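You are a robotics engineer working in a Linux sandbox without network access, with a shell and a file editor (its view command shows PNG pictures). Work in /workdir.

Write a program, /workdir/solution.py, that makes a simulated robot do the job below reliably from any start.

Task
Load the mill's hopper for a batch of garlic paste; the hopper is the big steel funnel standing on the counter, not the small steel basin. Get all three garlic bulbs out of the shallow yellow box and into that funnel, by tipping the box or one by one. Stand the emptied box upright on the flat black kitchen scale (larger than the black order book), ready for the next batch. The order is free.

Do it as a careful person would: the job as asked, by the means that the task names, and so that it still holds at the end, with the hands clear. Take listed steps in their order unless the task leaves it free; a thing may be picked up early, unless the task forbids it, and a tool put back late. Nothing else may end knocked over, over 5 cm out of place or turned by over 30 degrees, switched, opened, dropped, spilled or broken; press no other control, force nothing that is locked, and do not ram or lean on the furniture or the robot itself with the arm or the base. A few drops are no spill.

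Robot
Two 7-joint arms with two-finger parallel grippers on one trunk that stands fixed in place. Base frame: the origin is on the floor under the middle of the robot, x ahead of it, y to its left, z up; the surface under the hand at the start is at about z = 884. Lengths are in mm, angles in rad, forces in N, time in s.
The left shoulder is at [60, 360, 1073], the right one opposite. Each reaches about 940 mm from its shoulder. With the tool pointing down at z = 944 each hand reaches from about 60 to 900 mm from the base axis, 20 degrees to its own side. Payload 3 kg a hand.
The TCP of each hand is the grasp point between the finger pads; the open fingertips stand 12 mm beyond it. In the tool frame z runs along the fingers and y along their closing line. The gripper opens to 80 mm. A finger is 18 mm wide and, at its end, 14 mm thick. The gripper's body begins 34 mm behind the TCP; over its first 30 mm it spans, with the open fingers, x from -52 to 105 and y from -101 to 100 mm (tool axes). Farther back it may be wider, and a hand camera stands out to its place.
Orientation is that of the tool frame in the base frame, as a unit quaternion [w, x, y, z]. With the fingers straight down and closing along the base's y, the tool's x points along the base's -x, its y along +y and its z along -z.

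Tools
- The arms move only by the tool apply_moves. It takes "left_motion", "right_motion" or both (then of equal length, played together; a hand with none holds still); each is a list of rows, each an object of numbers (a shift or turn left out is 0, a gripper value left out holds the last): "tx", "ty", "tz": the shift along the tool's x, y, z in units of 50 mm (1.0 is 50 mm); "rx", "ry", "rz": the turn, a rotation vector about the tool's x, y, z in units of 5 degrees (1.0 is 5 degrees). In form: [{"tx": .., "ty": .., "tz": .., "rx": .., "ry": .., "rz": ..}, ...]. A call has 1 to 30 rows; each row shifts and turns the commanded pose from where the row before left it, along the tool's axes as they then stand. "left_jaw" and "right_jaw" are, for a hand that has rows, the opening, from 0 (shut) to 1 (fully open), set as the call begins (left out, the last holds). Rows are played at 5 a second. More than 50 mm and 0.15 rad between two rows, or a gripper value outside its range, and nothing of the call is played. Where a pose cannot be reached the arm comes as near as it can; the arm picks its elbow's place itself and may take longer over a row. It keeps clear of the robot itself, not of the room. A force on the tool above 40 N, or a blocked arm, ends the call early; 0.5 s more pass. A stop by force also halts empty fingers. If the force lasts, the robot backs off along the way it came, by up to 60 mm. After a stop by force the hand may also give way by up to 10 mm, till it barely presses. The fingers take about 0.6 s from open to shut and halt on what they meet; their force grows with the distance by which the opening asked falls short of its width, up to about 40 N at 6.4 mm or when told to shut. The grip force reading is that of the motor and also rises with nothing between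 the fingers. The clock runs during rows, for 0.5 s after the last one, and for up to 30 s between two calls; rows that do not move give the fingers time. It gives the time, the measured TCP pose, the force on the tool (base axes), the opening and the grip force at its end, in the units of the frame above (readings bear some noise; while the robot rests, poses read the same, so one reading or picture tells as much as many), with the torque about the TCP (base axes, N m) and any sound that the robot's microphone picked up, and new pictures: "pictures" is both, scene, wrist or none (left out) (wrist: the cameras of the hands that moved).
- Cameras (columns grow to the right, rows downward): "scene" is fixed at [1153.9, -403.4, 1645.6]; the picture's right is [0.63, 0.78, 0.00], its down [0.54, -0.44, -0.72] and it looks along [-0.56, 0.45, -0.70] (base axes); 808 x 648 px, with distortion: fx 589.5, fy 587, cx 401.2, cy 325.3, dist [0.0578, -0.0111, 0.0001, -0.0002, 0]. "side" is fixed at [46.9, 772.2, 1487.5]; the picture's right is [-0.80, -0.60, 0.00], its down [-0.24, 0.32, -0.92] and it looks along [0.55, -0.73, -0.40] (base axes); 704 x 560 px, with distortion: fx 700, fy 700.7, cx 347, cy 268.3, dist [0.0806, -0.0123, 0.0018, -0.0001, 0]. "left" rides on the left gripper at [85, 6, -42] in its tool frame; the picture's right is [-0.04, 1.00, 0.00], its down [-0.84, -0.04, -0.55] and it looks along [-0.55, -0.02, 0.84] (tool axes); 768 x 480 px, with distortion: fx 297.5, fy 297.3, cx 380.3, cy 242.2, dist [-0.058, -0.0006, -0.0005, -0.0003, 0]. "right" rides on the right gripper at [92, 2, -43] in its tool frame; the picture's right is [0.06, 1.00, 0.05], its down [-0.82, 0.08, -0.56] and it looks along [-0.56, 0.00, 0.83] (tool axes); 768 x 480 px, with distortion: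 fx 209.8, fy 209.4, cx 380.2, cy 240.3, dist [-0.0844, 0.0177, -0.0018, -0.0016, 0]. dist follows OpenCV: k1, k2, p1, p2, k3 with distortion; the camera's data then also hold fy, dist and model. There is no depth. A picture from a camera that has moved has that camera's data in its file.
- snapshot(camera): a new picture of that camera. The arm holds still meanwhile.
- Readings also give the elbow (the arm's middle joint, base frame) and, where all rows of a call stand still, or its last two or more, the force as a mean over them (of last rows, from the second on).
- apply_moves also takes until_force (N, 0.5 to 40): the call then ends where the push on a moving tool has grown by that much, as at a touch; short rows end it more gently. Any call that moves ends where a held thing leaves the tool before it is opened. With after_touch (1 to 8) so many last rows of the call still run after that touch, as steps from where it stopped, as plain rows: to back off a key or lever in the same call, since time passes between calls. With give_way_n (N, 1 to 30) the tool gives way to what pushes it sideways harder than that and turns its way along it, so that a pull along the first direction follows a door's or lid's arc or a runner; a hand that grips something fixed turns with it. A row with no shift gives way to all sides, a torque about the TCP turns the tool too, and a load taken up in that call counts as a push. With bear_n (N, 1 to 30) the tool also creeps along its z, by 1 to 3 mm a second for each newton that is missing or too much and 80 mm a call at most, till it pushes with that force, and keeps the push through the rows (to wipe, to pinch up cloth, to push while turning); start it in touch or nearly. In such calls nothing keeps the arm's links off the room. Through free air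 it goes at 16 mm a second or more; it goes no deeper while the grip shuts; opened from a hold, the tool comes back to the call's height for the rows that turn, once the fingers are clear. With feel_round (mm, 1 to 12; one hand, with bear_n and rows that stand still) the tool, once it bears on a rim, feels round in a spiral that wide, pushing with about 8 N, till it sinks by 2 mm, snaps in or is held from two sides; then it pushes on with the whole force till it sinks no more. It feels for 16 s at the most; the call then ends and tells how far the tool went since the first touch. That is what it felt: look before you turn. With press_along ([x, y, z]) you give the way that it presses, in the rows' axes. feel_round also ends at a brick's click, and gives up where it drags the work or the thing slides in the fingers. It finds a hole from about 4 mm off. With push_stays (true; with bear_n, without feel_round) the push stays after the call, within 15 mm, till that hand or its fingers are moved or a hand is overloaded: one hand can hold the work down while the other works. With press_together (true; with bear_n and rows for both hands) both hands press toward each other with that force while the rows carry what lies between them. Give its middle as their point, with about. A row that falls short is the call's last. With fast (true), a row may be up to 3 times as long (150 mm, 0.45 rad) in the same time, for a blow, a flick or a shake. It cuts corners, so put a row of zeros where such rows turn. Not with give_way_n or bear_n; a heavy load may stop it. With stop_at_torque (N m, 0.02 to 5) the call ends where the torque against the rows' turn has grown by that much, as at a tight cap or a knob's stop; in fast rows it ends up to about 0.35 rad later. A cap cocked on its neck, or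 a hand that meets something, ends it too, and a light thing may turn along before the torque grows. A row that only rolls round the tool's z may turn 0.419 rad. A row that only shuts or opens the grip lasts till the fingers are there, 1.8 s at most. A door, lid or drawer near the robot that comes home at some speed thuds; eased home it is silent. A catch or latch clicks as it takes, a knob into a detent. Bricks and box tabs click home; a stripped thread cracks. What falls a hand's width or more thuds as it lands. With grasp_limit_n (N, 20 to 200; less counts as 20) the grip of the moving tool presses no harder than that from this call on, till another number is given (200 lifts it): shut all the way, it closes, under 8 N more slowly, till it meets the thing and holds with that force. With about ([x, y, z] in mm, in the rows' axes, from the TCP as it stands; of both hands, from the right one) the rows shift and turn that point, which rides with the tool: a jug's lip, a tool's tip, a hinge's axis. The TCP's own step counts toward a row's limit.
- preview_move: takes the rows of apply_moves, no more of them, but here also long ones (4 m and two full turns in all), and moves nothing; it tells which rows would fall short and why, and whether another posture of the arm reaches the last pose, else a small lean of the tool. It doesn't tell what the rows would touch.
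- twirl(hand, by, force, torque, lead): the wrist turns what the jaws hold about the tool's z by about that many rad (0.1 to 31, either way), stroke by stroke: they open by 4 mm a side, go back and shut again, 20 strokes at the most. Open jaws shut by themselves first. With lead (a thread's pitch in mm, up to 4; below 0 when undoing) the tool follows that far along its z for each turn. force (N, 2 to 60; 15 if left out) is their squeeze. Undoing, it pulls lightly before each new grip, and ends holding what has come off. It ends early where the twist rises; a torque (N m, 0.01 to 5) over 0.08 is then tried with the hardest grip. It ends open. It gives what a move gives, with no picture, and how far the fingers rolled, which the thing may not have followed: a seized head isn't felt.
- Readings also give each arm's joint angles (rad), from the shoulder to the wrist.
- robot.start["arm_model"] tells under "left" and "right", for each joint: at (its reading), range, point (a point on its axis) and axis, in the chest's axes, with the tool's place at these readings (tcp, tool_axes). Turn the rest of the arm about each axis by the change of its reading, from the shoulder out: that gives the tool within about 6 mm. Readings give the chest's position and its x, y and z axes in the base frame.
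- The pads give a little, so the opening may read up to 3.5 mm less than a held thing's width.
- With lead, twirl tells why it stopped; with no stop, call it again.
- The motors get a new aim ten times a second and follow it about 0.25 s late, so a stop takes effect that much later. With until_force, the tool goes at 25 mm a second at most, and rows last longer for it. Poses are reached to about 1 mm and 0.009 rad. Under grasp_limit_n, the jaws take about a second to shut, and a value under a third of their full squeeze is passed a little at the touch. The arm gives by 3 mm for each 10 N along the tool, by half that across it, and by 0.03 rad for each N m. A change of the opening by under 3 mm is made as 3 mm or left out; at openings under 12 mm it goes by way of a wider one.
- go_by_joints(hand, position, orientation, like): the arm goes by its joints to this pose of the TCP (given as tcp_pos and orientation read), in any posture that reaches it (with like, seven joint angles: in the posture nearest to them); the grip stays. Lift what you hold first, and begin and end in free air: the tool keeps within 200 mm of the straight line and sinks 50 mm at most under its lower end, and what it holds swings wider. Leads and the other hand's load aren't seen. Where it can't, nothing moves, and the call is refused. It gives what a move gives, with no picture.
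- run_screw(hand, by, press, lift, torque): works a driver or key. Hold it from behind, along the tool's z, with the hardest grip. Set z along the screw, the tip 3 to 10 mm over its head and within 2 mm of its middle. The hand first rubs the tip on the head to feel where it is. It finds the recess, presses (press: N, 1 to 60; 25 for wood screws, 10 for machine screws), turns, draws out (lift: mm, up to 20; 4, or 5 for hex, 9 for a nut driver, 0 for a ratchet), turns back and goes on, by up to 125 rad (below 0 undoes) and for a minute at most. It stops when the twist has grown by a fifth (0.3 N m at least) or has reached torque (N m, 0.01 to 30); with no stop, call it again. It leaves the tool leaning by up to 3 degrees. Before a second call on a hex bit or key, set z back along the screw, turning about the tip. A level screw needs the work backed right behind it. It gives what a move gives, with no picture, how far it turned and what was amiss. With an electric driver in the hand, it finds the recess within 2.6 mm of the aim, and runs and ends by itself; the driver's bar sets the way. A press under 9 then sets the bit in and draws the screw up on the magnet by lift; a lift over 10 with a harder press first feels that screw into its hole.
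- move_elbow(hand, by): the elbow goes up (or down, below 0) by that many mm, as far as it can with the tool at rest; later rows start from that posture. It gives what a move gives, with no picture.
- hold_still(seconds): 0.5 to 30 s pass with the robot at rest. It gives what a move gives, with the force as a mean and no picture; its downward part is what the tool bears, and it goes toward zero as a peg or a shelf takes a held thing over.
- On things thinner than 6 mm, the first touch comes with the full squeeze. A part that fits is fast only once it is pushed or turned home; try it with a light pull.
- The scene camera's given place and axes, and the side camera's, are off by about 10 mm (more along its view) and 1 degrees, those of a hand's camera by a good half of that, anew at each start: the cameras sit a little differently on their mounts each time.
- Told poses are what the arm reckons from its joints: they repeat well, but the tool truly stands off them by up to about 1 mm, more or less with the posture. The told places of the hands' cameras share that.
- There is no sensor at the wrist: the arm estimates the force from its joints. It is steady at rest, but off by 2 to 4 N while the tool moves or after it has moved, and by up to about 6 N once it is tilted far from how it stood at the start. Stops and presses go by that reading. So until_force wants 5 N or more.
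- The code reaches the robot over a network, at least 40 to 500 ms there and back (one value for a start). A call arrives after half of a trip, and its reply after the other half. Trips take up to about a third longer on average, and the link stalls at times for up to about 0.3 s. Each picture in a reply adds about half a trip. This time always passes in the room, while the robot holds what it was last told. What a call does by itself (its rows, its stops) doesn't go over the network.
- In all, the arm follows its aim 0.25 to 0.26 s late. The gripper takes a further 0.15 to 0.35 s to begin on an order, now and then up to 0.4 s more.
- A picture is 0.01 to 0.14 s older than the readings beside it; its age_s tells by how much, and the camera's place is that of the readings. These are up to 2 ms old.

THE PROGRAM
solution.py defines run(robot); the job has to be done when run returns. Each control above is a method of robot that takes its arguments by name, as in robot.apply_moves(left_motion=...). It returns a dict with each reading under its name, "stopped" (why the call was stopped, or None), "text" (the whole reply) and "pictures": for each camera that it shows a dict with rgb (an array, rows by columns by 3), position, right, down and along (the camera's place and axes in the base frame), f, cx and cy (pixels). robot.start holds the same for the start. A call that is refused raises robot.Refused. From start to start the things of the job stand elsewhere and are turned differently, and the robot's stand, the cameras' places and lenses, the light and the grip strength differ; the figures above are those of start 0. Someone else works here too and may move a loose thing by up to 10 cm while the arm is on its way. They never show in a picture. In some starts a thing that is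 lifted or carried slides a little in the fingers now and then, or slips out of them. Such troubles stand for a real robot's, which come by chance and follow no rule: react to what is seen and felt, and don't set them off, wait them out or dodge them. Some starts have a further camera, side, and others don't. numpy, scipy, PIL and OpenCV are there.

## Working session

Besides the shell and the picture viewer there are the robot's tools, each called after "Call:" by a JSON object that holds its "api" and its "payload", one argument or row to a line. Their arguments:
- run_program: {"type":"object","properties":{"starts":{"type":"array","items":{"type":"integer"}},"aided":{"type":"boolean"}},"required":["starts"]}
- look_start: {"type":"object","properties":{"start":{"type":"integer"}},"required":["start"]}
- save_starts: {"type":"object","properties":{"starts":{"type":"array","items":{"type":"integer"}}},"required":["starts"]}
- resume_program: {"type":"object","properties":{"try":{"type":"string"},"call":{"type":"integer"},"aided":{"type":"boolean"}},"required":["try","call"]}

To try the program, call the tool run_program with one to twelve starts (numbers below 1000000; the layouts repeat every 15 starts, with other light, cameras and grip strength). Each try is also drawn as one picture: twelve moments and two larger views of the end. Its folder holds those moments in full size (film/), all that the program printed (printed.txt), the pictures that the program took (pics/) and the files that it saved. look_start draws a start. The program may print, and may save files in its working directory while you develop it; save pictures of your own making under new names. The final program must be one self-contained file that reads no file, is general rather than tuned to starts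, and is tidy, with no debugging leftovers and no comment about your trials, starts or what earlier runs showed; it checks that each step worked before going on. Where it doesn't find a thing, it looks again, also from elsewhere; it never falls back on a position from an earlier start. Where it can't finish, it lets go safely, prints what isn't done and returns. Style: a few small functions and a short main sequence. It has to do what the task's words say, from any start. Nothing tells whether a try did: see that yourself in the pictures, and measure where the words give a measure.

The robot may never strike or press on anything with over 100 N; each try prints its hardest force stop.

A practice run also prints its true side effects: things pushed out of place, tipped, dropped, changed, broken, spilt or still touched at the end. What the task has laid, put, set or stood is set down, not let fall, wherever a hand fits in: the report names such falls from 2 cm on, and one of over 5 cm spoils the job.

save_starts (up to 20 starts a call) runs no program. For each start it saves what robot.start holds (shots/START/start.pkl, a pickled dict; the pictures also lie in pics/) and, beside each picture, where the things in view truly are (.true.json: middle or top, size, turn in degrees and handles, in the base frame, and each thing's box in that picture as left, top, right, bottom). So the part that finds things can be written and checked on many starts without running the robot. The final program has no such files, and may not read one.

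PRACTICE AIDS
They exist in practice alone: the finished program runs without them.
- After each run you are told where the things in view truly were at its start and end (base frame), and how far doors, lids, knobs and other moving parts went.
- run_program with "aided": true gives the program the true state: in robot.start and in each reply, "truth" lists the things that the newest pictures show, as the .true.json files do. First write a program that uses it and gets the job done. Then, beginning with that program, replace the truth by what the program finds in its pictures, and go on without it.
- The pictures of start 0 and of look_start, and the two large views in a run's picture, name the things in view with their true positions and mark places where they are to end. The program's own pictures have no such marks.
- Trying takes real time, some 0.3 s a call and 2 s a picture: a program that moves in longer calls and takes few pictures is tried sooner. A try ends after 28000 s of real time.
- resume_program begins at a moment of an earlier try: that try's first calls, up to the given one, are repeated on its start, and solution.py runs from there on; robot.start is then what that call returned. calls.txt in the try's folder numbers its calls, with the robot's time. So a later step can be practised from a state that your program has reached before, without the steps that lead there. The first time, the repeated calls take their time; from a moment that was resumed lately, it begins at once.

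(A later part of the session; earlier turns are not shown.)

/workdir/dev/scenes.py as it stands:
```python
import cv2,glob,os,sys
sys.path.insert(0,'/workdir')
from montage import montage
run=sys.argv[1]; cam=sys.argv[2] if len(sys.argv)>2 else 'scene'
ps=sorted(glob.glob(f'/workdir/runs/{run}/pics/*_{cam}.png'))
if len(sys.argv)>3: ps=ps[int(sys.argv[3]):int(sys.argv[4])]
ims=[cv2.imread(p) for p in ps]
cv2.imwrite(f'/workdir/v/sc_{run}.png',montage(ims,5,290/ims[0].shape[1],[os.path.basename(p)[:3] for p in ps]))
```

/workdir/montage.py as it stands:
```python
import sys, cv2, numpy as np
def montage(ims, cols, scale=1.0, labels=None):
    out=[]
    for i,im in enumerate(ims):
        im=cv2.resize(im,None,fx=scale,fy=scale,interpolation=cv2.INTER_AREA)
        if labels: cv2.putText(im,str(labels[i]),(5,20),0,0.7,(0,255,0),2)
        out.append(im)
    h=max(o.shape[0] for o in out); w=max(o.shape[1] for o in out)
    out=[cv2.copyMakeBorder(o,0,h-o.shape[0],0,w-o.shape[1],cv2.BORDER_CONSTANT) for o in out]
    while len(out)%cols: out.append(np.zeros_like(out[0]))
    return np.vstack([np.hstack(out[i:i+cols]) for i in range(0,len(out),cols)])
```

View /workdir/v/gaps.png

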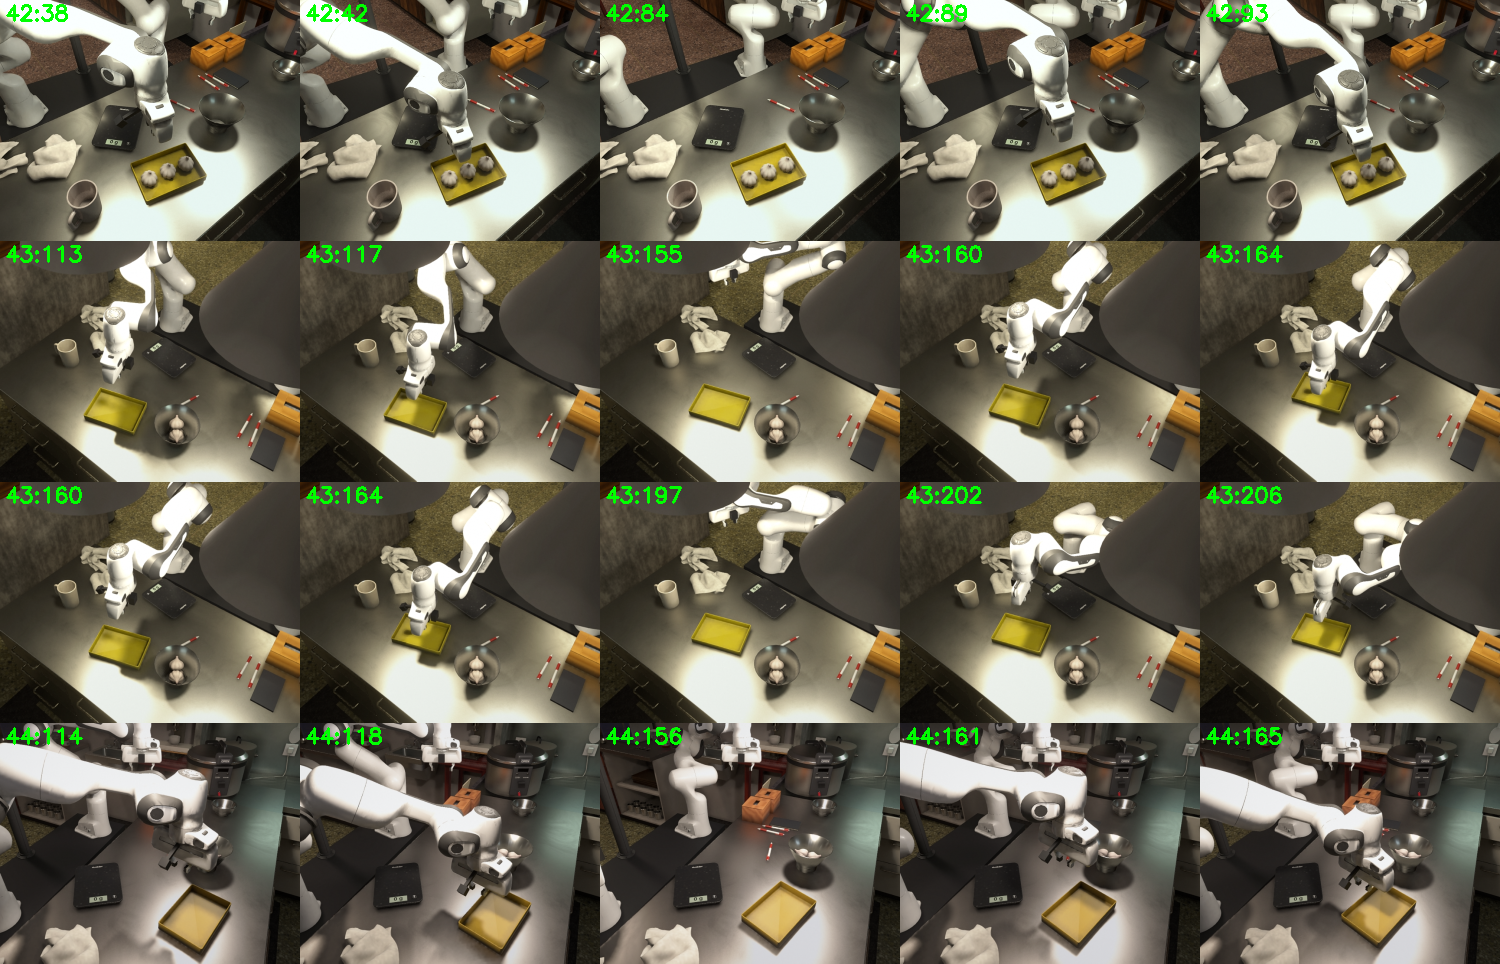

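Call:
{"api": "run_program", "payload": {
  "starts": [2117,48213,77779,130016,254321,318458,472909,561234,640077,733333,858586,912349]
}}

```text
start 2117: the program ran to its end; ended at 208 s after 128 calls; force stops 0; side effects: none; picture: runs/020_start2117/film.png
truly, at the start (base frame, mm): garlic bulb middle [793.0, -59.0, 912.0], turned -78.0 degrees; mill hopper middle [679.0, 366.0, 938.0], turned 172.0 degrees; garlic bulb middle [765.0, 79.0, 912.0], turned -78.0 degrees; garlic bulb middle [779.0, 10.0, 912.0], turned -78.0 degrees; yellow food box middle [779.0, 10.0, 898.0], turned 12.0 degrees; kitchen scale middle [409.0, -77.0, 891.0], turned 55.0 degrees; kitchen scale tare button middle [511.0, -80.0, 901.0], slid to -0.0 (shut 0.0, open 2.0); dish cloth middle [507.0, -319.0, 900.0], its own corners [[400.0, -283.0, 883.0], [475.0, -321.0, 883.0], [545.0, -307.0, 883.0], [510.0, -228.0, 883.0]], 27% lying open; ballpoint pen middle [510.0, 217.0, 887.0], turned 28.0 degrees
truly, at the end (base frame, mm): mill hopper middle [679.0, 366.0, 938.0], turned 172.0 degrees; garlic bulb middle [707.0, 361.0, 935.0], turned -148.0 degrees; garlic bulb middle [647.0, 374.0, 951.0], turned -116.0 degrees; yellow food box middle [399.0, -70.0, 916.0], turned -34.0 degrees; kitchen scale middle [409.0, -77.0, 891.0], turned 55.0 degrees; tissue box middle [327.0, 537.0, 926.0], turned -81.0 degrees; dish cloth middle [436.0, -503.0, 899.0], its own corners [[437.0, -402.0, 893.0], [468.0, -517.0, 883.0], [406.0, -618.0, 883.0], [367.0, -409.0, 883.0]], 34% lying open; tissue box middle [325.0, 674.0, 926.0], turned -82.0 degrees; ballpoint pen middle [467.0, 434.0, 887.0], turned 7.0 degrees; ballpoint pen middle [473.0, 480.0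, 887.0], turned 12.0 degrees; order book cover middle [497.0, 548.0, 891.0], turned to -0.0 degrees (shut 0.0, open 170.0); order book middle [497.0, 548.0, 886.0], turned -80.0 degrees; dish cloth middle [507.0, -319.0, 900.0], its own corners [[400.0, -283.0, 883.0], [475.0, -321.0, 883.0], [545.0, -307.0, 883.0], [510.0, -228.0, 883.0]], 27% lying open; ballpoint pen middle [510.0, 217.0, 887.0], turned 28.0 degrees
truly, parts that move: kitchen scale tare button slides from 0 (shut) to 2 (open) mm: -0 at the start, -0 to -0 on the way, -0 at the end; order book cover turns from 0 (shut) to 170 (open) degrees: -0 at the start, -0 to -0 on the way, -0 at the end
Done.

start 48213: the program ran to its end; ended at 371 s after 206 calls; force stops 0; side effects: none; picture: runs/020_start48213/film.png
truly, at the start (base frame, mm): garlic bulb middle [528.0, 137.0, 906.0], turned 91.0 degrees; mill hopper middle [546.0, -182.0, 932.0], turned 92.0 degrees; garlic bulb middle [530.0, -3.0, 906.0], turned 91.0 degrees; garlic bulb middle [529.0, 67.0, 906.0], turned 91.0 degrees; yellow food box middle [529.0, 67.0, 892.0], turned -179.0 degrees; kitchen scale middle [813.0, 91.0, 885.0], turned -129.0 degrees; ballpoint pen middle [752.0, -150.0, 881.0], turned 86.0 degrees; ballpoint pen middle [742.0, -405.0, 881.0], turned 176.0 degrees; ballpoint pen middle [728.0, -449.0, 881.0], turned -179.0 degrees; order book cover middle [692.0, -512.0, 885.0], turned to -0.0 degrees (shut 0.0, open 170.0); order book middle [692.0, -512.0, 880.0], turned 89.0 degrees
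truly, at the end (base frame, mm): garlic bulb middle [544.0, -173.0, 906.0], turned 107.0 degrees; mill hopper middle [546.0, -182.0, 932.0], turned 92.0 degrees; garlic bulb middle [527.0, -155.0, 943.0], turned 118.0 degrees; garlic bulb middle [551.0, -211.0, 931.0], turned 121.0 degrees; yellow food box middle [822.0, 81.0, 910.0], turned 140.0 degrees; kitchen scale middle [813.0, 91.0, 885.0], turned -129.0 degrees; mug middle [616.0, 378.0, 932.0], turned 41.0 degrees; steel basin middle [527.0, -702.0, 907.0], turned 84.0 degrees
truly, parts that move: order book cover turns from 0 (shut) to 170 (open) degrees: -0 at the start, -0 to -0 on the way, -0 at the end; kitchen scale tare button slides from 0 (shut) to 2 (open) mm: -0 at the start, -0 to -0 on the way, -0 at the end; top counter drawer slides from 0 (shut) to 460 (open) mm: 0 at the start, 0 to 0 on the way, 0 at the end
Trouble: stopped in row 4 (left hand): the held thing left the tool; the commanded pose is now the measured one
Trouble: stopped in row 7 (left hand): the held thing left the tool; the commanded pose is now the measured one
Done.

start 77779: the program ran to its end; ended at 215 s after 128 calls; force stops 0; side effects: none; picture: runs/020_start77779/film.png
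truly, at the start (base frame, mm): garlic bulb middle [774.0, -158.0, 909.0], turned -82.0 degrees; mill hopper middle [745.0, 324.0, 935.0], turned -91.0 degrees; garlic bulb middle [754.0, -20.0, 909.0], turned -82.0 degrees; garlic bulb middle [764.0, -89.0, 909.0], turned -82.0 degrees; yellow food box middle [764.0, -89.0, 895.0], turned 8.0 degrees; kitchen scale middle [463.0, -67.0, 889.0], turned -3.0 degrees; ballpoint pen middle [572.0, 131.0, 885.0], turned -84.0 degrees; ballpoint pen middle [515.0, 371.0, 885.0], turned 1.0 degrees; kitchen scale tare button middle [513.0, -156.0, 899.0], slid to -0.0 (shut 0.0, open 2.0); ballpoint pen middle [526.0, 415.0, 885.0], turned 6.0 degrees; dish cloth middle [471.0, -382.0, 898.0], its own corners [[369.0, -335.0, 880.0], [440.0, -380.0, 880.0], [511.0, -374.0, 880.0], [485.0, -292.0, 880.0]], 27% lying open; tissue box middle [388.0, 488.0, 924.0], turned -87.0 degrees; order book cover middle [558.0, 481.0, 888.0], turned to -0.0 degrees (shut 0.0, open 170.0); order book middle [558.0, 481.0, 884.0], turned -86.0 degrees
truly, at the end (base frame, mm): garlic bulb middle [736.0, 326.0, 909.0], turned -3.0 degrees; mill hopper middle [745.0, 324.0, 935.0], turned -91.0 degrees; garlic bulb middle [713.0, 321.0, 955.0], turned -11.0 degrees; garlic bulb middle [772.0, 327.0, 933.0], turned -12.0 degrees; yellow food box middle [464.0, -55.0, 913.0], turned 87.0 degrees; kitchen scale middle [463.0, -67.0, 889.0], turned -3.0 degrees; tissue box middle [388.0, 488.0, 924.0], turned -87.0 degrees; dish cloth middle [380.0, -558.0, 897.0], its own corners [[393.0, -457.0, 890.0], [411.0, -574.0, 880.0], [338.0, -668.0, 880.0], [323.0, -456.0, 880.0]], 34% lying open; tissue box middle [401.0, 625.0, 924.0],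 turned -88.0 degrees; dish cloth middle [471.0, -382.0, 898.0], its own corners [[369.0, -335.0, 880.0], [440.0, -380.0, 880.0], [511.0, -374.0, 880.0], [485.0, -292.0, 880.0]], 27% lying open; ballpoint pen middle [526.0, 415.0, 885.0], turned 6.0 degrees; ballpoint pen middle [515.0, 371.0, 885.0], turned 1.0 degrees; order book cover middle [558.0, 481.0, 888.0], turned to -0.0 degrees (shut 0.0, open 170.0); order book middle [558.0, 481.0, 884.0], turned -86.0 degrees; payment notice middle [330.0, 767.0, 928.0], turned -89.0 degrees; kitchen scale tare button middle [513.0, -156.0, 899.0], slid to -0.0 (shut 0.0, open 2.0)
truly, parts that move: kitchen scale tare button slides from 0 (shut) to 2 (open) mm: -0 at the start, -0 to -0 on the way, -0 at the end; order book cover turns from 0 (shut) to 170 (open) degrees: -0 at the start, -0 to -0 on the way, -0 at the end
Done.

start 130016: the program ran to its end; ended at 218 s after 124 calls; force stops 0; side effects: none; picture: runs/020_start130016/film.png
truly, at the start (base frame, mm): garlic bulb middle [478.0, 148.0, 917.0], turned 84.0 degrees; mill hopper middle [515.0, -150.0, 943.0], turned 91.0 degrees; garlic bulb middle [465.0, 8.0, 917.0], turned 84.0 degrees; garlic bulb middle [472.0, 78.0, 917.0], turned 84.0 degrees; yellow food box middle [472.0, 78.0, 903.0], turned 174.0 degrees; kitchen scale middle [770.0, 134.0, 896.0], turned -11.0 degrees; ballpoint pen middle [684.0, -100.0, 892.0], turned 124.0 degrees; ballpoint pen middle [761.0, -347.0, 892.0], turned -174.0 degrees; ballpoint pen middle [754.0, -393.0, 892.0], turned -169.0 degrees; kitchen scale tare button middle [807.0, 39.0, 907.0], slid to -0.0 (shut 0.0, open 2.0); mug middle [427.0, 477.0, 944.0], turned 112.0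 degrees; order book cover middle [729.0, -461.0, 896.0], turned to -0.0 degrees (shut 0.0, open 170.0); order book middle [729.0, -461.0, 891.0], turned 99.0 degrees
truly, at the end (base frame, mm): garlic bulb middle [513.0, -142.0, 917.0], turned 111.0 degrees; mill hopper middle [515.0, -150.0, 943.0], turned 91.0 degrees; garlic bulb middle [523.0, -179.0, 942.0], turned 171.0 degrees; garlic bulb middle [499.0, -123.0, 957.0], turned 83.0 degrees; yellow food box middle [774.0, 146.0, 921.0], turned -101.0 degrees; kitchen scale middle [770.0, 134.0, 896.0], turned -11.0 degrees; mug middle [427.0, 477.0, 944.0], turned 112.0 degrees; top counter drawer middle [463.0, 436.0, 751.0], slid to 0.0 (shut 0.0, open 460.0); steel basin middle [599.0, -676.0, 918.0], turned 94.0 degrees
truly, parts that move: kitchen scale tare button slides from 0 (shut) to 2 (open) mm: -0 at the start, -0 to -0 on the way, -0 at the end; order book cover turns from 0 (shut) to 170 (open) degrees: -0 at the start, -0 to -0 on the way, -0 at the end; top counter drawer slides from 0 (shut) to 460 (open) mm: 0 at the start, 0 to 0 on the way, 0 at the end
Done.

start 254321: the program ran to its end; ended at 259 s after 124 calls; force stops 0; side effects: none; picture: runs/020_start254321/film.png
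truly, at the start (base frame, mm): garlic bulb middle [478.0, 148.0, 917.0], turned 84.0 degrees; mill hopper middle [515.0, -150.0, 943.0], turned 91.0 degrees; garlic bulb middle [465.0, 8.0, 917.0], turned 84.0 degrees; garlic bulb middle [472.0, 78.0, 917.0], turned 84.0 degrees; yellow food box middle [472.0, 78.0, 903.0], turned 174.0 degrees; kitchen scale middle [770.0, 134.0, 896.0], turned -11.0 degrees; ballpoint pen middle [684.0, -100.0, 892.0], turned 124.0 degrees; ballpoint pen middle [761.0, -347.0, 892.0], turned -174.0 degrees; ballpoint pen middle [754.0, -393.0, 892.0], turned -169.0 degrees; order book cover middle [729.0, -461.0, 896.0], turned to -0.0 degrees (shut 0.0, open 170.0); order book middle [729.0, -461.0, 891.0], turned 99.0 degrees
truly, at the end (base frame, mm): garlic bulb middle [517.0, -145.0, 917.0], turned 113.0 degrees; mill hopper middle [515.0, -150.0, 943.0], turned 91.0 degrees; garlic bulb middle [495.0, -129.0, 958.0], turned 115.0 degrees; garlic bulb middle [528.0, -178.0, 948.0], turned 103.0 degrees; yellow food box middle [773.0, 146.0, 921.0], turned -101.0 degrees; kitchen scale middle [770.0, 134.0, 896.0], turned -11.0 degrees; mug middle [427.0, 477.0, 944.0], turned 112.0 degrees; top counter drawer middle [463.0, 436.0, 751.0], slid to 0.0 (shut 0.0, open 460.0); steel basin middle [599.0, -676.0, 918.0], turned 94.0 degrees
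truly, parts that move: order book cover turns from 0 (shut) to 170 (open) degrees: -0 at the start, -0 to -0 on the way, -0 at the end; kitchen scale tare button slides from 0 (shut) to 2 (open) mm: -0 at the start, -0 to -0 on the way, -0 at the end; top counter drawer slides from 0 (shut) to 460 (open) mm: 0 at the start, 0 to 0 on the way, 0 at the end
Done.

start 318458: the program ran to its end; ended at 230 s after 126 calls; force stops 0; side effects: none; picture: runs/020_start318458/film.png
truly, at the start (base frame, mm): garlic bulb middle [796.0, -172.0, 905.0], turned -99.0 degrees; mill hopper middle [767.0, 172.0, 931.0], turned -101.0 degrees; garlic bulb middle [818.0, -34.0, 905.0], turned -99.0 degrees; garlic bulb middle [807.0, -103.0, 905.0], turned -99.0 degrees; yellow food box middle [807.0, -103.0, 890.0], turned -9.0 degrees; kitchen scale middle [541.0, -169.0, 884.0], turned -77.0 degrees; ballpoint pen middle [584.0, 104.0, 880.0], turned -36.0 degrees; ballpoint pen middle [557.0, 357.0, 880.0], turned -1.0 degrees; kitchen scale tare button middle [470.0, -242.0, 894.0], slid to -0.0 (shut 0.0, open 2.0); ballpoint pen middle [569.0, 401.0, 880.0], turned 4.0 degrees; dish cloth middle [494.0, -394.0, 893.0], its own corners [[393.0, -345.0, 876.0], [462.0, -392.0, 876.0], [534.0, -387.0, 876.0], [510.0, -305.0, 876.0]], 27% lying open; tissue box middle [432.0, 477.0, 919.0], turned -89.0 degrees; order book cover middle [602.0, 466.0, 884.0], turned to -0.0 degrees (shut 0.0, open 170.0)
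truly, at the end (base frame, mm): mill hopper middle [767.0, 172.0, 931.0], turned -101.0 degrees; garlic bulb middle [744.0, 199.0, 944.0], turned 8.0 degrees; garlic bulb middle [790.0, 158.0, 929.0], turned -81.0 degrees; yellow food box middle [555.0, -166.0, 908.0], turned 13.0 degrees; kitchen scale middle [541.0, -169.0, 884.0], turned -77.0 degrees; tissue box middle [432.0, 477.0, 919.0], turned -89.0 degrees; dish cloth middle [399.0, -568.0, 892.0], its own corners [[414.0, -467.0, 885.0], [429.0, -585.0, 876.0], [354.0, -677.0, 876.0], [344.0, -465.0, 876.0]], 34% lying open; tissue box middle [449.0, 614.0, 919.0], turned -90.0 degrees; dish cloth middle [494.0, -394.0, 893.0], its own corners [[393.0, -345.0, 876.0], [462.0, -392.0, 876.0], [534.0, -387.0, 876.0], [510.0, -305.0, 876.0]], 27% lying open; kitchen scale tare button middle [470.0, -242.0, 894.0], slid to -0.0 (shut 0.0, open 2.0); payment notice middle [381.0, 757.0, 923.0], turned -91.0 degrees; ballpoint pen middle [569.0, 401.0, 880.0], turned 4.0 degrees; ballpoint pen middle [557.0, 357.0, 880.0], turned -1.0 degrees; order book cover middle [602.0, 466.0, 884.0], turned to -0.0 degrees (shut 0.0, open 170.0); order book middle [602.0, 466.0, 879.0], turned -88.0 degrees
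truly, parts that move: kitchen scale tare button slides from 0 (shut) to 2 (open) mm: -0 at the start, -0 to -0 on the way, -0 at the end; order book cover turns from 0 (shut) to 170 (open) degrees: -0 at the start, -0 to -0 on the way, -0 at the end
Done.

start 472909: the program ran to its end; ended at 236 s after 128 calls; force stops 0; side effects: none; picture: runs/020_start472909/film.png
truly, at the start (base frame, mm): garlic bulb middle [774.0, -158.0, 909.0], turned -82.0 degrees; mill hopper middle [745.0, 324.0, 935.0], turned -91.0 degrees; garlic bulb middle [754.0, -20.0, 909.0], turned -82.0 degrees; garlic bulb middle [764.0, -89.0, 909.0], turned -82.0 degrees; yellow food box middle [764.0, -89.0, 895.0], turned 8.0 degrees; kitchen scale middle [463.0, -67.0, 889.0], turned -3.0 degrees; kitchen scale tare button middle [513.0, -156.0, 899.0], slid to -0.0 (shut 0.0, open 2.0); mug middle [732.0, -385.0, 936.0], turned -47.0 degrees; ballpoint pen middle [515.0, 371.0, 885.0], turned 1.0 degrees; ballpoint pen middle [572.0, 131.0, 885.0], turned -84.0 degrees; dish cloth middle [471.0, -382.0, 898.0], its own corners [[369.0, -335.0, 880.0], [440.0, -380.0, 880.0], [511.0, -374.0, 880.0], [485.0, -292.0, 880.0]], 27% lying open; ballpoint pen middle [526.0, 415.0, 885.0], turned 6.0 degrees; tissue box middle [388.0, 488.0, 924.0], turned -87.0 degrees; order book cover middle [558.0, 481.0, 888.0], turned to -0.0 degrees (shut 0.0, open 170.0)
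truly, at the end (base frame, mm): garlic bulb middle [714.0, 337.0, 949.0], turned 7.0 degrees; mill hopper middle [745.0, 324.0, 935.0], turned -91.0 degrees; garlic bulb middle [738.0, 326.0, 910.0], turned 0.0 degrees; garlic bulb middle [773.0, 328.0, 933.0], turned -15.0 degrees; yellow food box middle [464.0, -57.0, 913.0], turned 87.0 degrees; kitchen scale middle [463.0, -67.0, 889.0], turned -3.0 degrees; tissue box middle [388.0, 488.0, 924.0], turned -87.0 degrees; dish cloth middle [380.0, -558.0, 897.0], its own corners [[393.0, -457.0, 890.0], [411.0, -574.0, 880.0], [338.0, -668.0, 880.0], [323.0, -456.0, 880.0]], 34% lying open; tissue box middle [401.0, 625.0, 924.0], turned -88.0 degrees; dish cloth middle [471.0, -382.0, 898.0], its own corners [[369.0, -335.0, 880.0], [440.0, -380.0, 880.0], [511.0, -374.0, 880.0], [485.0, -292.0, 880.0]], 27% lying open; ballpoint pen middle [526.0, 415.0, 885.0], turned 6.0 degrees; ballpoint pen middle [515.0, 371.0, 885.0], turned 1.0 degrees; order book cover middle [558.0, 481.0, 888.0], turned to -0.0 degrees (shut 0.0, open 170.0); order book middle [558.0, 481.0, 884.0], turned -86.0 degrees; payment notice middle [330.0, 767.0, 928.0], turned -89.0 degrees; kitchen scale tare button middle [513.0, -156.0, 899.0], slid to -0.0 (shut 0.0, open 2.0)
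truly, parts that move: kitchen scale tare button slides from 0 (shut) to 2 (open) mm: -0 at the start, -0 to -0 on the way, -0 at the end; order book cover turns from 0 (shut) to 170 (open) degrees: -0 at the start, -0 to -0 on the way, -0 at the end
Done.

start 561234: the program ran to its end; ended at 203 s after 127 calls; force stops 0; side effects: none; picture: runs/020_start561234/film.png
truly, at the start (base frame, mm): garlic bulb middle [840.0, -212.0, 916.0], turned -79.0 degrees; mill hopper middle [785.0, 125.0, 942.0], turned -90.0 degrees; garlic bulb middle [813.0, -75.0, 916.0], turned -79.0 degrees; garlic bulb middle [827.0, -143.0, 916.0], turned -79.0 degrees; yellow food box middle [827.0, -143.0, 902.0], turned 11.0 degrees; kitchen scale middle [498.0, -216.0, 896.0], turned -85.0 degrees; kitchen scale tare button middle [417.0, -279.0, 906.0], slid to -0.0 (shut 0.0, open 2.0); ballpoint pen middle [618.0, 55.0, 892.0], turned -45.0 degrees; dish cloth middle [505.0, -426.0, 905.0], its own corners [[406.0, -372.0, 887.0], [473.0, -422.0, 887.0], [545.0, -420.0, 887.0], [524.0, -337.0, 887.0]], 27% lying open
truly, at the end (base frame, mm): garlic bulb middle [757.0, 135.0, 966.0], turned -28.0 degrees; mill hopper middle [785.0, 125.0, 942.0], turned -90.0 degrees; garlic bulb middle [777.0, 126.0, 916.0], turned -24.0 degrees; garlic bulb middle [811.0, 116.0, 941.0], turned -72.0 degrees; yellow food box middle [509.0, -215.0, 920.0], turned 6.0 degrees; kitchen scale middle [498.0, -216.0, 896.0], turned -85.0 degrees; tissue box middle [474.0, 448.0, 931.0], turned -91.0 degrees; dish cloth middle [403.0, -595.0, 904.0], its own corners [[422.0, -496.0, 897.0], [433.0, -614.0, 887.0], [355.0, -703.0, 887.0], [352.0, -490.0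, 887.0]], 34% lying open; dish cloth middle [505.0, -425.0, 905.0], its own corners [[405.0, -371.0, 890.0], [473.0, -422.0, 887.0], [545.0, -420.0, 888.0], [551.0, -330.0, 887.0]], 27% lying open; tissue box middle [496.0, 584.0, 931.0], turned -92.0 degrees; kitchen scale tare button middle [417.0, -279.0, 906.0], slid to -0.0 (shut 0.0, open 2.0); payment notice middle [433.0, 729.0, 935.0], turned -93.0 degrees; ballpoint pen middle [608.0, 367.0, 892.0], turned 2.0 degrees; ballpoint pen middle [594.0, 323.0, 892.0], turned -3.0 degrees; order book cover middle [643.0, 431.0, 895.0], turned to -0.0 degrees (shut 0.0, open 170.0); order book middle [643.0, 431.0, 891.0], turned -90.0 degrees
truly, parts that move: kitchen scale tare button slides from 0 (shut) to 2 (open) mm: -0 at the start, -0 to -0 on the way, -0 at the end; order book cover turns from 0 (shut) to 170 (open) degrees: -0 at the start, -0 to -0 on the way, -0 at the end; top counter drawer slides from 0 (shut) to 460 (open) mm: 0 at the start, 0 to 0 on the way, 0 at the end
Done.

start 640077: the program ran to its end; ended at 213 s after 127 calls; force stops 0; side effects: none; picture: runs/020_start640077/film.png
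truly, at the start (base frame, mm): garlic bulb middle [739.0, -68.0, 906.0], turned -97.0 degrees; mill hopper middle [670.0, 290.0, 932.0], turned -91.0 degrees; garlic bulb middle [756.0, 70.0, 906.0], turned -97.0 degrees; garlic bulb middle [747.0, 1.0, 906.0], turned -97.0 degrees; yellow food box middle [747.0, 1.0, 892.0], turned -7.0 degrees; kitchen scale middle [473.0, -50.0, 885.0], turned 50.0 degrees; mug middle [737.0, -289.0, 932.0], turned -51.0 degrees; ballpoint pen middle [497.0, 234.0, 881.0], turned 25.0 degrees; kitchen scale tare button middle [574.0, -63.0, 895.0], slid to -0.0 (shut 0.0, open 2.0); dish cloth middle [481.0, -315.0, 894.0], its own corners [[374.0, -280.0, 877.0], [449.0, -317.0, 877.0], [519.0, -303.0, 877.0], [484.0, -224.0, 877.0]], 27% lying open; ballpoint pen middle [436.0, 437.0, 881.0], turned 7.0 degrees; ballpoint pen middle [442.0, 483.0, 881.0], turned 12.0 degrees
truly, at the end (base frame, mm): garlic bulb middle [697.0, 280.0, 929.0], turned -160.0 degrees; mill hopper middle [670.0, 290.0, 932.0], turned -91.0 degrees; garlic bulb middle [660.0, 292.0, 906.0], turned 165.0 degrees; garlic bulb middle [640.0, 303.0, 944.0], turned -122.0 degrees; yellow food box middle [464.0, -43.0, 910.0], turned -40.0 degrees; kitchen scale middle [473.0, -50.0, 885.0], turned 50.0 degrees; tissue box middle [296.0, 539.0, 920.0], turned -81.0 degrees; dish cloth middle [411.0, -500.0, 893.0], its own corners [[412.0, -399.0, 887.0], [444.0, -513.0, 877.0], [382.0, -615.0, 877.0], [342.0, -406.0, 877.0]], 34% lying open; ballpoint pen middle [436.0, 437.0, 881.0], turned 7.0 degrees; ballpoint pen middle [442.0, 483.0, 881.0], turned 12.0 degrees; tissue box middle [293.0, 676.0, 920.0], turned -82.0 degrees; order book cover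 middle [465.0, 552.0, 885.0], turned to -0.0 degrees (shut 0.0, open 170.0); order book middle [465.0, 552.0, 880.0], turned -80.0 degrees; dish cloth middle [481.0, -315.0, 894.0], its own corners [[374.0, -280.0, 877.0], [449.0, -317.0, 877.0], [519.0, -303.0, 877.0], [484.0, -224.0, 877.0]], 27% lying open; ballpoint pen middle [497.0, 234.0, 881.0], turned 25.0 degrees; payment notice middle [205.0, 809.0, 925.0], turned -83.0 degrees
truly, parts that move: kitchen scale tare button slides from 0 (shut) to 2 (open) mm: -0 at the start, -0 to -0 on the way, -0 at the end; order book cover turns from 0 (shut) to 170 (open) degrees: -0 at the start, -0 to -0 on the way, -0 at the end
Done.

start 733333: the program ran to its end; ended at 295 s after 164 calls; force stops 0; side effects: none; picture: runs/020_start733333/film.png
truly, at the start (base frame, mm): garlic bulb middle [812.0, -199.0, 917.0], turned -73.0 degrees; mill hopper middle [734.0, 129.0, 943.0], turned -108.0 degrees; garlic bulb middle [772.0, -65.0, 917.0], turned -73.0 degrees; garlic bulb middle [792.0, -132.0, 917.0], turned -73.0 degrees; yellow food box middle [792.0, -132.0, 903.0], turned 17.0 degrees; kitchen scale middle [408.0, -138.0, 896.0], turned -6.0 degrees; kitchen scale tare button middle [454.0, -230.0, 907.0], slid to -0.0 (shut 0.0, open 2.0); dish cloth middle [501.0, -437.0, 906.0], its own corners [[397.0, -394.0, 888.0], [469.0, -437.0, 888.0], [540.0, -428.0, 888.0], [511.0, -347.0, 888.0]], 27% lying open; mug middle [718.0, -509.0, 944.0], turned -78.0 degrees; ballpoint pen middle [571.0, 69.0, 892.0], turned -20.0 degrees; ballpoint pen middle [516.0, 316.0, 892.0], turned 3.0 degrees; ballpoint pen middle [525.0, 361.0, 892.0], turned 8.0 degrees; tissue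 box middle [384.0, 429.0, 931.0], turned -85.0 degrees
truly, at the end (base frame, mm): garlic bulb middle [727.0, 127.0, 917.0], turned -119.0 degrees; mill hopper middle [735.0, 129.0, 943.0], turned -108.0 degrees; garlic bulb middle [761.0, 140.0, 943.0], turned -108.0 degrees; garlic bulb middle [711.0, 107.0, 952.0], turned -61.0 degrees; yellow food box middle [412.0, -126.0, 921.0], turned 83.0 degrees; kitchen scale middle [408.0, -138.0, 896.0], turned -6.0 degrees; tissue box middle [384.0, 429.0, 931.0], turned -85.0 degrees; tissue box middle [392.0, 566.0, 931.0], turned -86.0 degrees; dish cloth middle [417.0, -616.0, 905.0], its own corners [[425.0, -515.0, 898.0], [448.0, -632.0, 888.0], [379.0, -728.0, 888.0], [355.0, -517.0, 888.0]], 34% lying open; dish cloth middle [501.0, -437.0, 906.0], its own corners [[397.0, -394.0, 888.0], [469.0, -437.0, 888.0], [540.0, -428.0, 888.0], [511.0, -347.0, 888.0]], 27% lying open; payment notice middle [315.0, 705.0, 936.0], turned -87.0 degrees; ballpoint pen middle [525.0, 361.0, 892.0], turned 8.0 degrees; order book cover middle [554.0, 428.0, 896.0], turned to -0.0 degrees (shut 0.0, open 170.0); order book middle [554.0, 428.0, 891.0], turned -84.0 degrees; ballpoint pen middle [516.0, 316.0, 892.0], turned 3.0 degrees; kitchen scale tare button middle [454.0, -230.0, 907.0], slid to -0.0 (shut 0.0, open 2.0)
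truly, parts that move: kitchen scale tare button slides from 0 (shut) to 2 (open) mm: -0 at the start, -0 to -0 on the way, -0 at the end; order book cover turns from 0 (shut) to 170 (open) degrees: -0 at the start, -0 to -0 on the way, -0 at the end; top counter drawer slides from 0 (shut) to 460 (open) mm: 0 at the start, 0 to 0 on the way, 0 at the end
Trouble: stopped in row 7 (right hand): the held thing left the tool; the commanded pose is now the measured one
Done.

start 858586: the program ran to its end; ended at 214 s after 126 calls; force stops 0; side effects: none; picture: runs/020_start858586/film.png
truly, at the start (base frame, mm): garlic bulb middle [774.0, -183.0, 914.0], turned -76.0 degrees; mill hopper middle [734.0, 168.0, 940.0], turned -101.0 degrees; garlic bulb middle [739.0, -48.0, 914.0], turned -76.0 degrees; garlic bulb middle [756.0, -116.0, 914.0], turned -76.0 degrees; yellow food box middle [756.0, -116.0, 899.0], turned 14.0 degrees; kitchen scale middle [501.0, -70.0, 893.0], turned -30.0 degrees; dish cloth middle [465.0, -401.0, 902.0], its own corners [[364.0, -352.0, 885.0], [434.0, -399.0, 885.0], [505.0, -394.0, 885.0], [481.0, -311.0, 885.0]], 27% lying open; mug middle [680.0, -434.0, 940.0], turned -145.0 degrees; ballpoint pen middle [533.0, 148.0, 889.0], turned -14.0 degrees; ballpoint pen middle [522.0, 351.0, 889.0], turned 0.0 degrees; kitchen scale tare button middle [507.0, -172.0, 903.0], slid to -0.0 (shut 0.0, open 2.0); ballpoint pen middle [534.0, 395.0, 889.0], turned 5.0 degrees; order book cover middle [567.0, 461.0, 893.0], turned to -0.0 degrees (shut 0.0, open 170.0); order book middle [567.0, 461.0, 888.0], turned -87.0 degrees; tissue box middle [397.0, 471.0, 928.0], turned -88.0 degrees
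truly, at the end (base frame, mm): garlic bulb middle [709.0, 192.0, 952.0], turned 6.0 degrees; mill hopper middle [734.0, 168.0, 940.0], turned -101.0 degrees; garlic bulb middle [761.0, 159.0, 937.0], turned -25.0 degrees; yellow food box middle [508.0, -59.0, 917.0], turned 61.0 degrees; kitchen scale middle [501.0, -70.0, 893.0], turned -30.0 degrees; tissue box middle [397.0, 471.0, 928.0], turned -88.0 degrees; dish cloth middle [371.0, -575.0, 901.0], its own corners [[386.0, -474.0, 894.0], [401.0, -592.0, 885.0], [327.0, -684.0, 885.0], [316.0, -472.0, 885.0]], 34% lying open; tissue box middle [413.0, 607.0, 928.0], turned -89.0 degrees; dish cloth middle [465.0, -401.0, 902.0], its own corners [[364.0, -352.0, 885.0], [434.0, -399.0, 885.0], [505.0, -394.0, 885.0], [481.0, -311.0, 885.0]], 27% lying open; ballpoint pen middle [534.0, 395.0, 889.0], turned 5.0 degrees; ballpoint pen middle [522.0, 351.0, 889.0], turned 0.0 degrees; payment notice middle [344.0, 750.0, 932.0], turned -90.0 degrees; order book cover middle [567.0, 461.0, 893.0], turned to -0.0 degrees (shut 0.0, open 170.0); order book middle [567.0, 461.0, 888.0], turned -87.0 degrees; kitchen scale tare button middle [507.0, -172.0, 903.0], slid to -0.0 (shut 0.0, open 2.0); mug middle [680.0, -434.0, 940.0], turned -145.0 degrees
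truly, parts that move: kitchen scale tare button slides from 0 (shut) to 2 (open) mm: -0 at the start, -0 to -0 on the way, -0 at the end; order book cover turns from 0 (shut) to 170 (open) degrees: -0 at the start, -0 to -0 on the way, -0 at the end
Done.

start 912349: the program ran to its end; ended at 976 s after 402 calls; force stops 0; side effects: none; picture: runs/020_start912349/film.png
truly, at the start (base frame, mm): garlic bulb middle [774.0, -159.0, 909.0], turned -82.0 degrees; mill hopper middle [745.0, 324.0, 935.0], turned -91.0 degrees; garlic bulb middle [754.0, -20.0, 909.0], turned -82.0 degrees; garlic bulb middle [764.0, -89.0, 909.0], turned -82.0 degrees; yellow food box middle [764.0, -89.0, 895.0], turned 8.0 degrees; kitchen scale middle [463.0, -68.0, 889.0], turned -3.0 degrees; mug middle [731.0, -385.0, 936.0], turned -47.0 degrees; dish cloth middle [471.0, -382.0, 898.0], its own corners [[369.0, -335.0, 880.0], [439.0, -381.0, 880.0], [511.0, -374.0, 880.0], [485.0, -293.0, 880.0]], 27% lying open; kitchen scale tare button middle [513.0, -157.0, 899.0], slid to -0.0 (shut 0.0, open 2.0); ballpoint pen middle [572.0, 130.0, 885.0], turned -84.0 degrees; ballpoint pen middle [515.0, 370.0, 885.0], turned 1.0 degrees
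truly, at the end (base frame, mm): garlic bulb middle [743.0, 287.0, 952.0], turned 76.0 degrees; mill hopper middle [745.0, 324.0, 935.0], turned -91.0 degrees; garlic bulb middle [737.0, 322.0, 909.0], turned 8.0 degrees; garlic bulb middle [770.0, 332.0, 934.0], turned -64.0 degrees; yellow food box middle [464.0, -56.0, 913.0], turned 87.0 degrees; kitchen scale middle [463.0, -68.0, 889.0], turned -3.0 degrees; tissue box middle [388.0, 488.0, 924.0], turned -87.0 degrees; dish cloth middle [380.0, -558.0, 897.0], its own corners [[393.0, -457.0, 890.0], [410.0, -575.0, 880.0], [338.0, -668.0, 880.0], [323.0, -456.0, 880.0]], 34% lying open; tissue box middle [402.0, 625.0, 924.0], turned -88.0 degrees; dish cloth middle [471.0, -382.0, 898.0], its own corners [[369.0, -335.0, 880.0], [439.0, -381.0, 880.0], [511.0, -374.0, 880.0], [485.0, -293.0, 880.0]], 27% lying open; ballpoint pen middle [527.0, 415.0, 885.0], turned 6.0 degrees; ballpoint pen middle [515.0, 370.0, 885.0], turned 1.0 degrees; order book cover middle [558.0, 481.0, 888.0], turned to -0.0 degrees (shut 0.0, open 170.0); order book middle [558.0, 481.0, 884.0], turned -86.0 degrees; payment notice middle [330.0, 766.0, 928.0], turned -89.0 degrees; kitchen scale tare button middle [513.0, -157.0, 899.0], slid to -0.0 (shut 0.0, open 2.0)
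truly, parts that move: kitchen scale tare button slides from 0 (shut) to 2 (open) mm: -0 at the start, -0 to -0 on the way, -0 at the end; order book cover turns from 0 (shut) to 170 (open) degrees: -0 at the start, -0 to -0 on the way, -0 at the end; top counter drawer slides from 0 (shut) to 460 (open) mm: 0 at the start, 0 to 0 on the way, 0 at the end
Trouble: stopped in row 9 (right hand): the held thing left the tool; the commanded pose is now the measured one
Trouble: stopped in row 3 (left hand): the held thing left the tool; the commanded pose is now the measured one
Trouble: a bulb is not in sight
Trouble: a bulb is not in sight
Trouble: a bulb is not in sight
Trouble: a bulb is not in sight
Trouble: a bulb is not in sight
Trouble: a bulb is not in sight
Trouble: a bulb is not in sight
Not done: 1 of the bulbs not in the hopper
```

```bash
cd /workdir; python dev/scenes.py 020_start912349 scene 0 25; cat dev/tl.py; sed -n 85,185p runs/020_start912349/calls.txt | awk '{printf "%s:%s:%s  ", $1,$2,substr($4,1,4)}'
```

```text
from tools import *
d=sys.argv[1]; a,b=int(sys.argv[2]),int(sys.argv[3]); L=log(d); prev={}
for i,e in enumerate(L[:b]):
    ch=[]
    for t in e.get('truth',[]):
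        if t['name'] in NAME.values():
            k=(t['centre'],t['yaw'],t['foot_top_z'])
            if k!=prev.get(t['name']): ch.append((t['name'][-5:],*k))
            prev[t['name']]=k
    if i<a: continue
    h=[k[:-7] for k in e['kw'] if k.endswith('motion')]
    if h:
        h=h[0]; print(i,'/'.join(e['where'][-5:-1]),h[0],e['kw'][h+'_motion'],np.array(e[h+'_tcp_pos']),np.array(e[h+'_contact_force']),e[h+'_opening'],e[h+'_gripper_force'],(e['stopped'] or '')[:70],*ch)
    elif ch: print(i,e['cams'],e['pic'],*ch)
85:204.6:appl  86:208.0:appl  87:210.0:appl  88:211.3:appl  89:213.6:appl  90:220.3:appl  91:220.7:snap  92:221.4:snap  93:222.0:snap  94:227.1:appl  95:231.4:appl  96:231.8:snap  97:232.4:snap  98:233.0:snap  99:235.2:appl  100:235.6:snap  101:236.2:snap  102:236.8:snap  103:238.9:appl  104:241.9:appl  105:245.0:appl  106:251.9:appl  107:253.3:appl  108:253.7:snap  109:254.3:snap  110:254.9:snap  111:257.6:appl  112:260.3:appl  113:262.4:appl  114:263.7:appl  115:265.8:appl  116:266.1:snap  117:266.7:snap  118:267.3:snap  119:272.3:appl  120:272.6:snap  121:273.2:snap  122:274.0:snap  123:276.1:appl  124:276.5:snap  125:277.2:snap  126:277.8:snap  127:279.7:appl  128:282.6:appl  129:285.4:appl  130:292.4:appl  131:293.8:appl  132:294.2:snap  133:294.9:snap  134:295.5:snap  135:297.7:appl  136:304.2:appl  137:306.6:appl  138:309.3:appl  139:311.4:appl  140:312.8:appl  141:315.1:appl  142:317.9:appl  143:318.3:snap  144:321.1:appl  145:321.5:snap  146:324.8:appl  147:325.2:snap  148:329.8:appl  149:330.2:snap  150:334.1:appl  151:334.5:snap  152:339.2:appl  153:342.9:appl  154:343.2:snap  155:346.0:appl  156:346.3:snap  157:349.6:appl  158:350.0:snap  159:353.4:appl  160:353.8:snap  161:357.7:appl  162:358.3:snap  163:362.2:appl  164:362.7:snap  165:363.3:snap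  166:363.9:snap  167:364.5:snap  168:389.5:appl  169:394.1:appl  170:394.5:snap  171:395.1:snap  172:395.7:snap  173:397.8:appl  174:398.2:snap  175:398.8:snap  176:399.4:snap  177:401.3:appl  178:404.3:appl  179:407.2:appl  180:413.9:appl  181:414.4:snap  182:415.0:snap  183:415.6:snap  184:419.1:appl  185:421.0:appl  
```

View /workdir/v/sc_020_start912349.png

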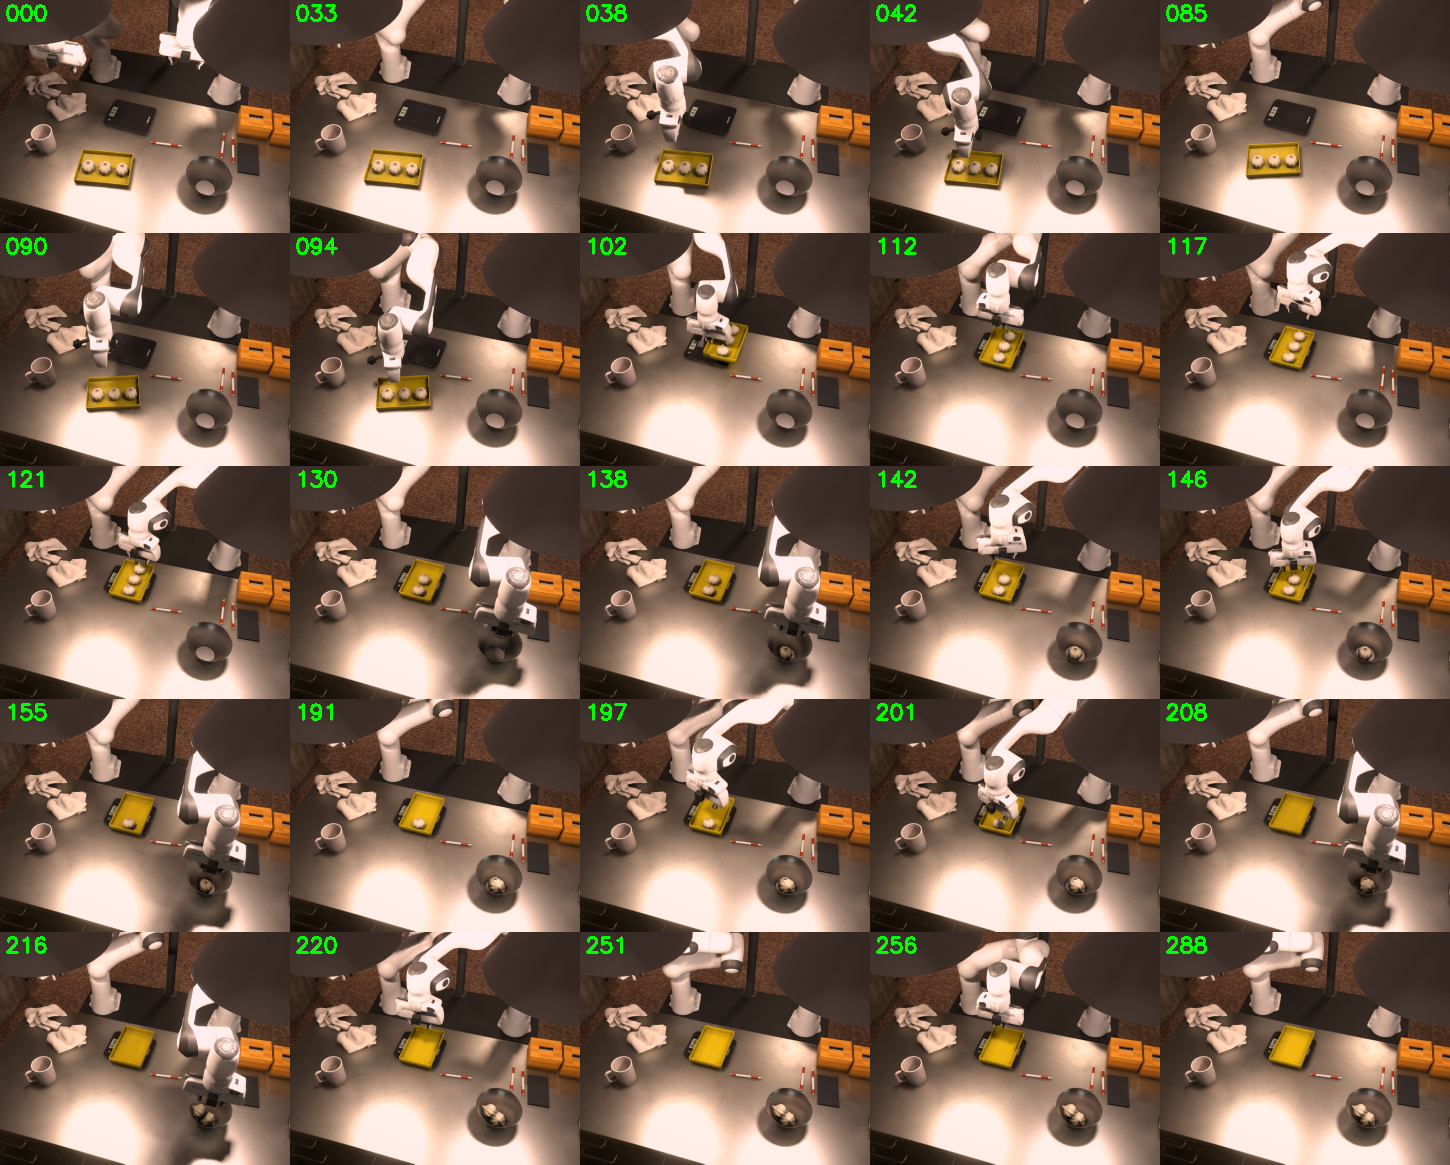

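```bash
cd /workdir; cp dev/main.py dev/main_v2.py; cat > solution.py <<'E'
def run(robot):
    r = robot.start
    print(r["text"][:900])
    for i in range(4):
        r = robot.apply_moves(left_motion=[{}])
        print(r["time_s"], r["left_opening"], r["left_gripper_force"], r["stopped"])
E
```

```text
(no output)
```

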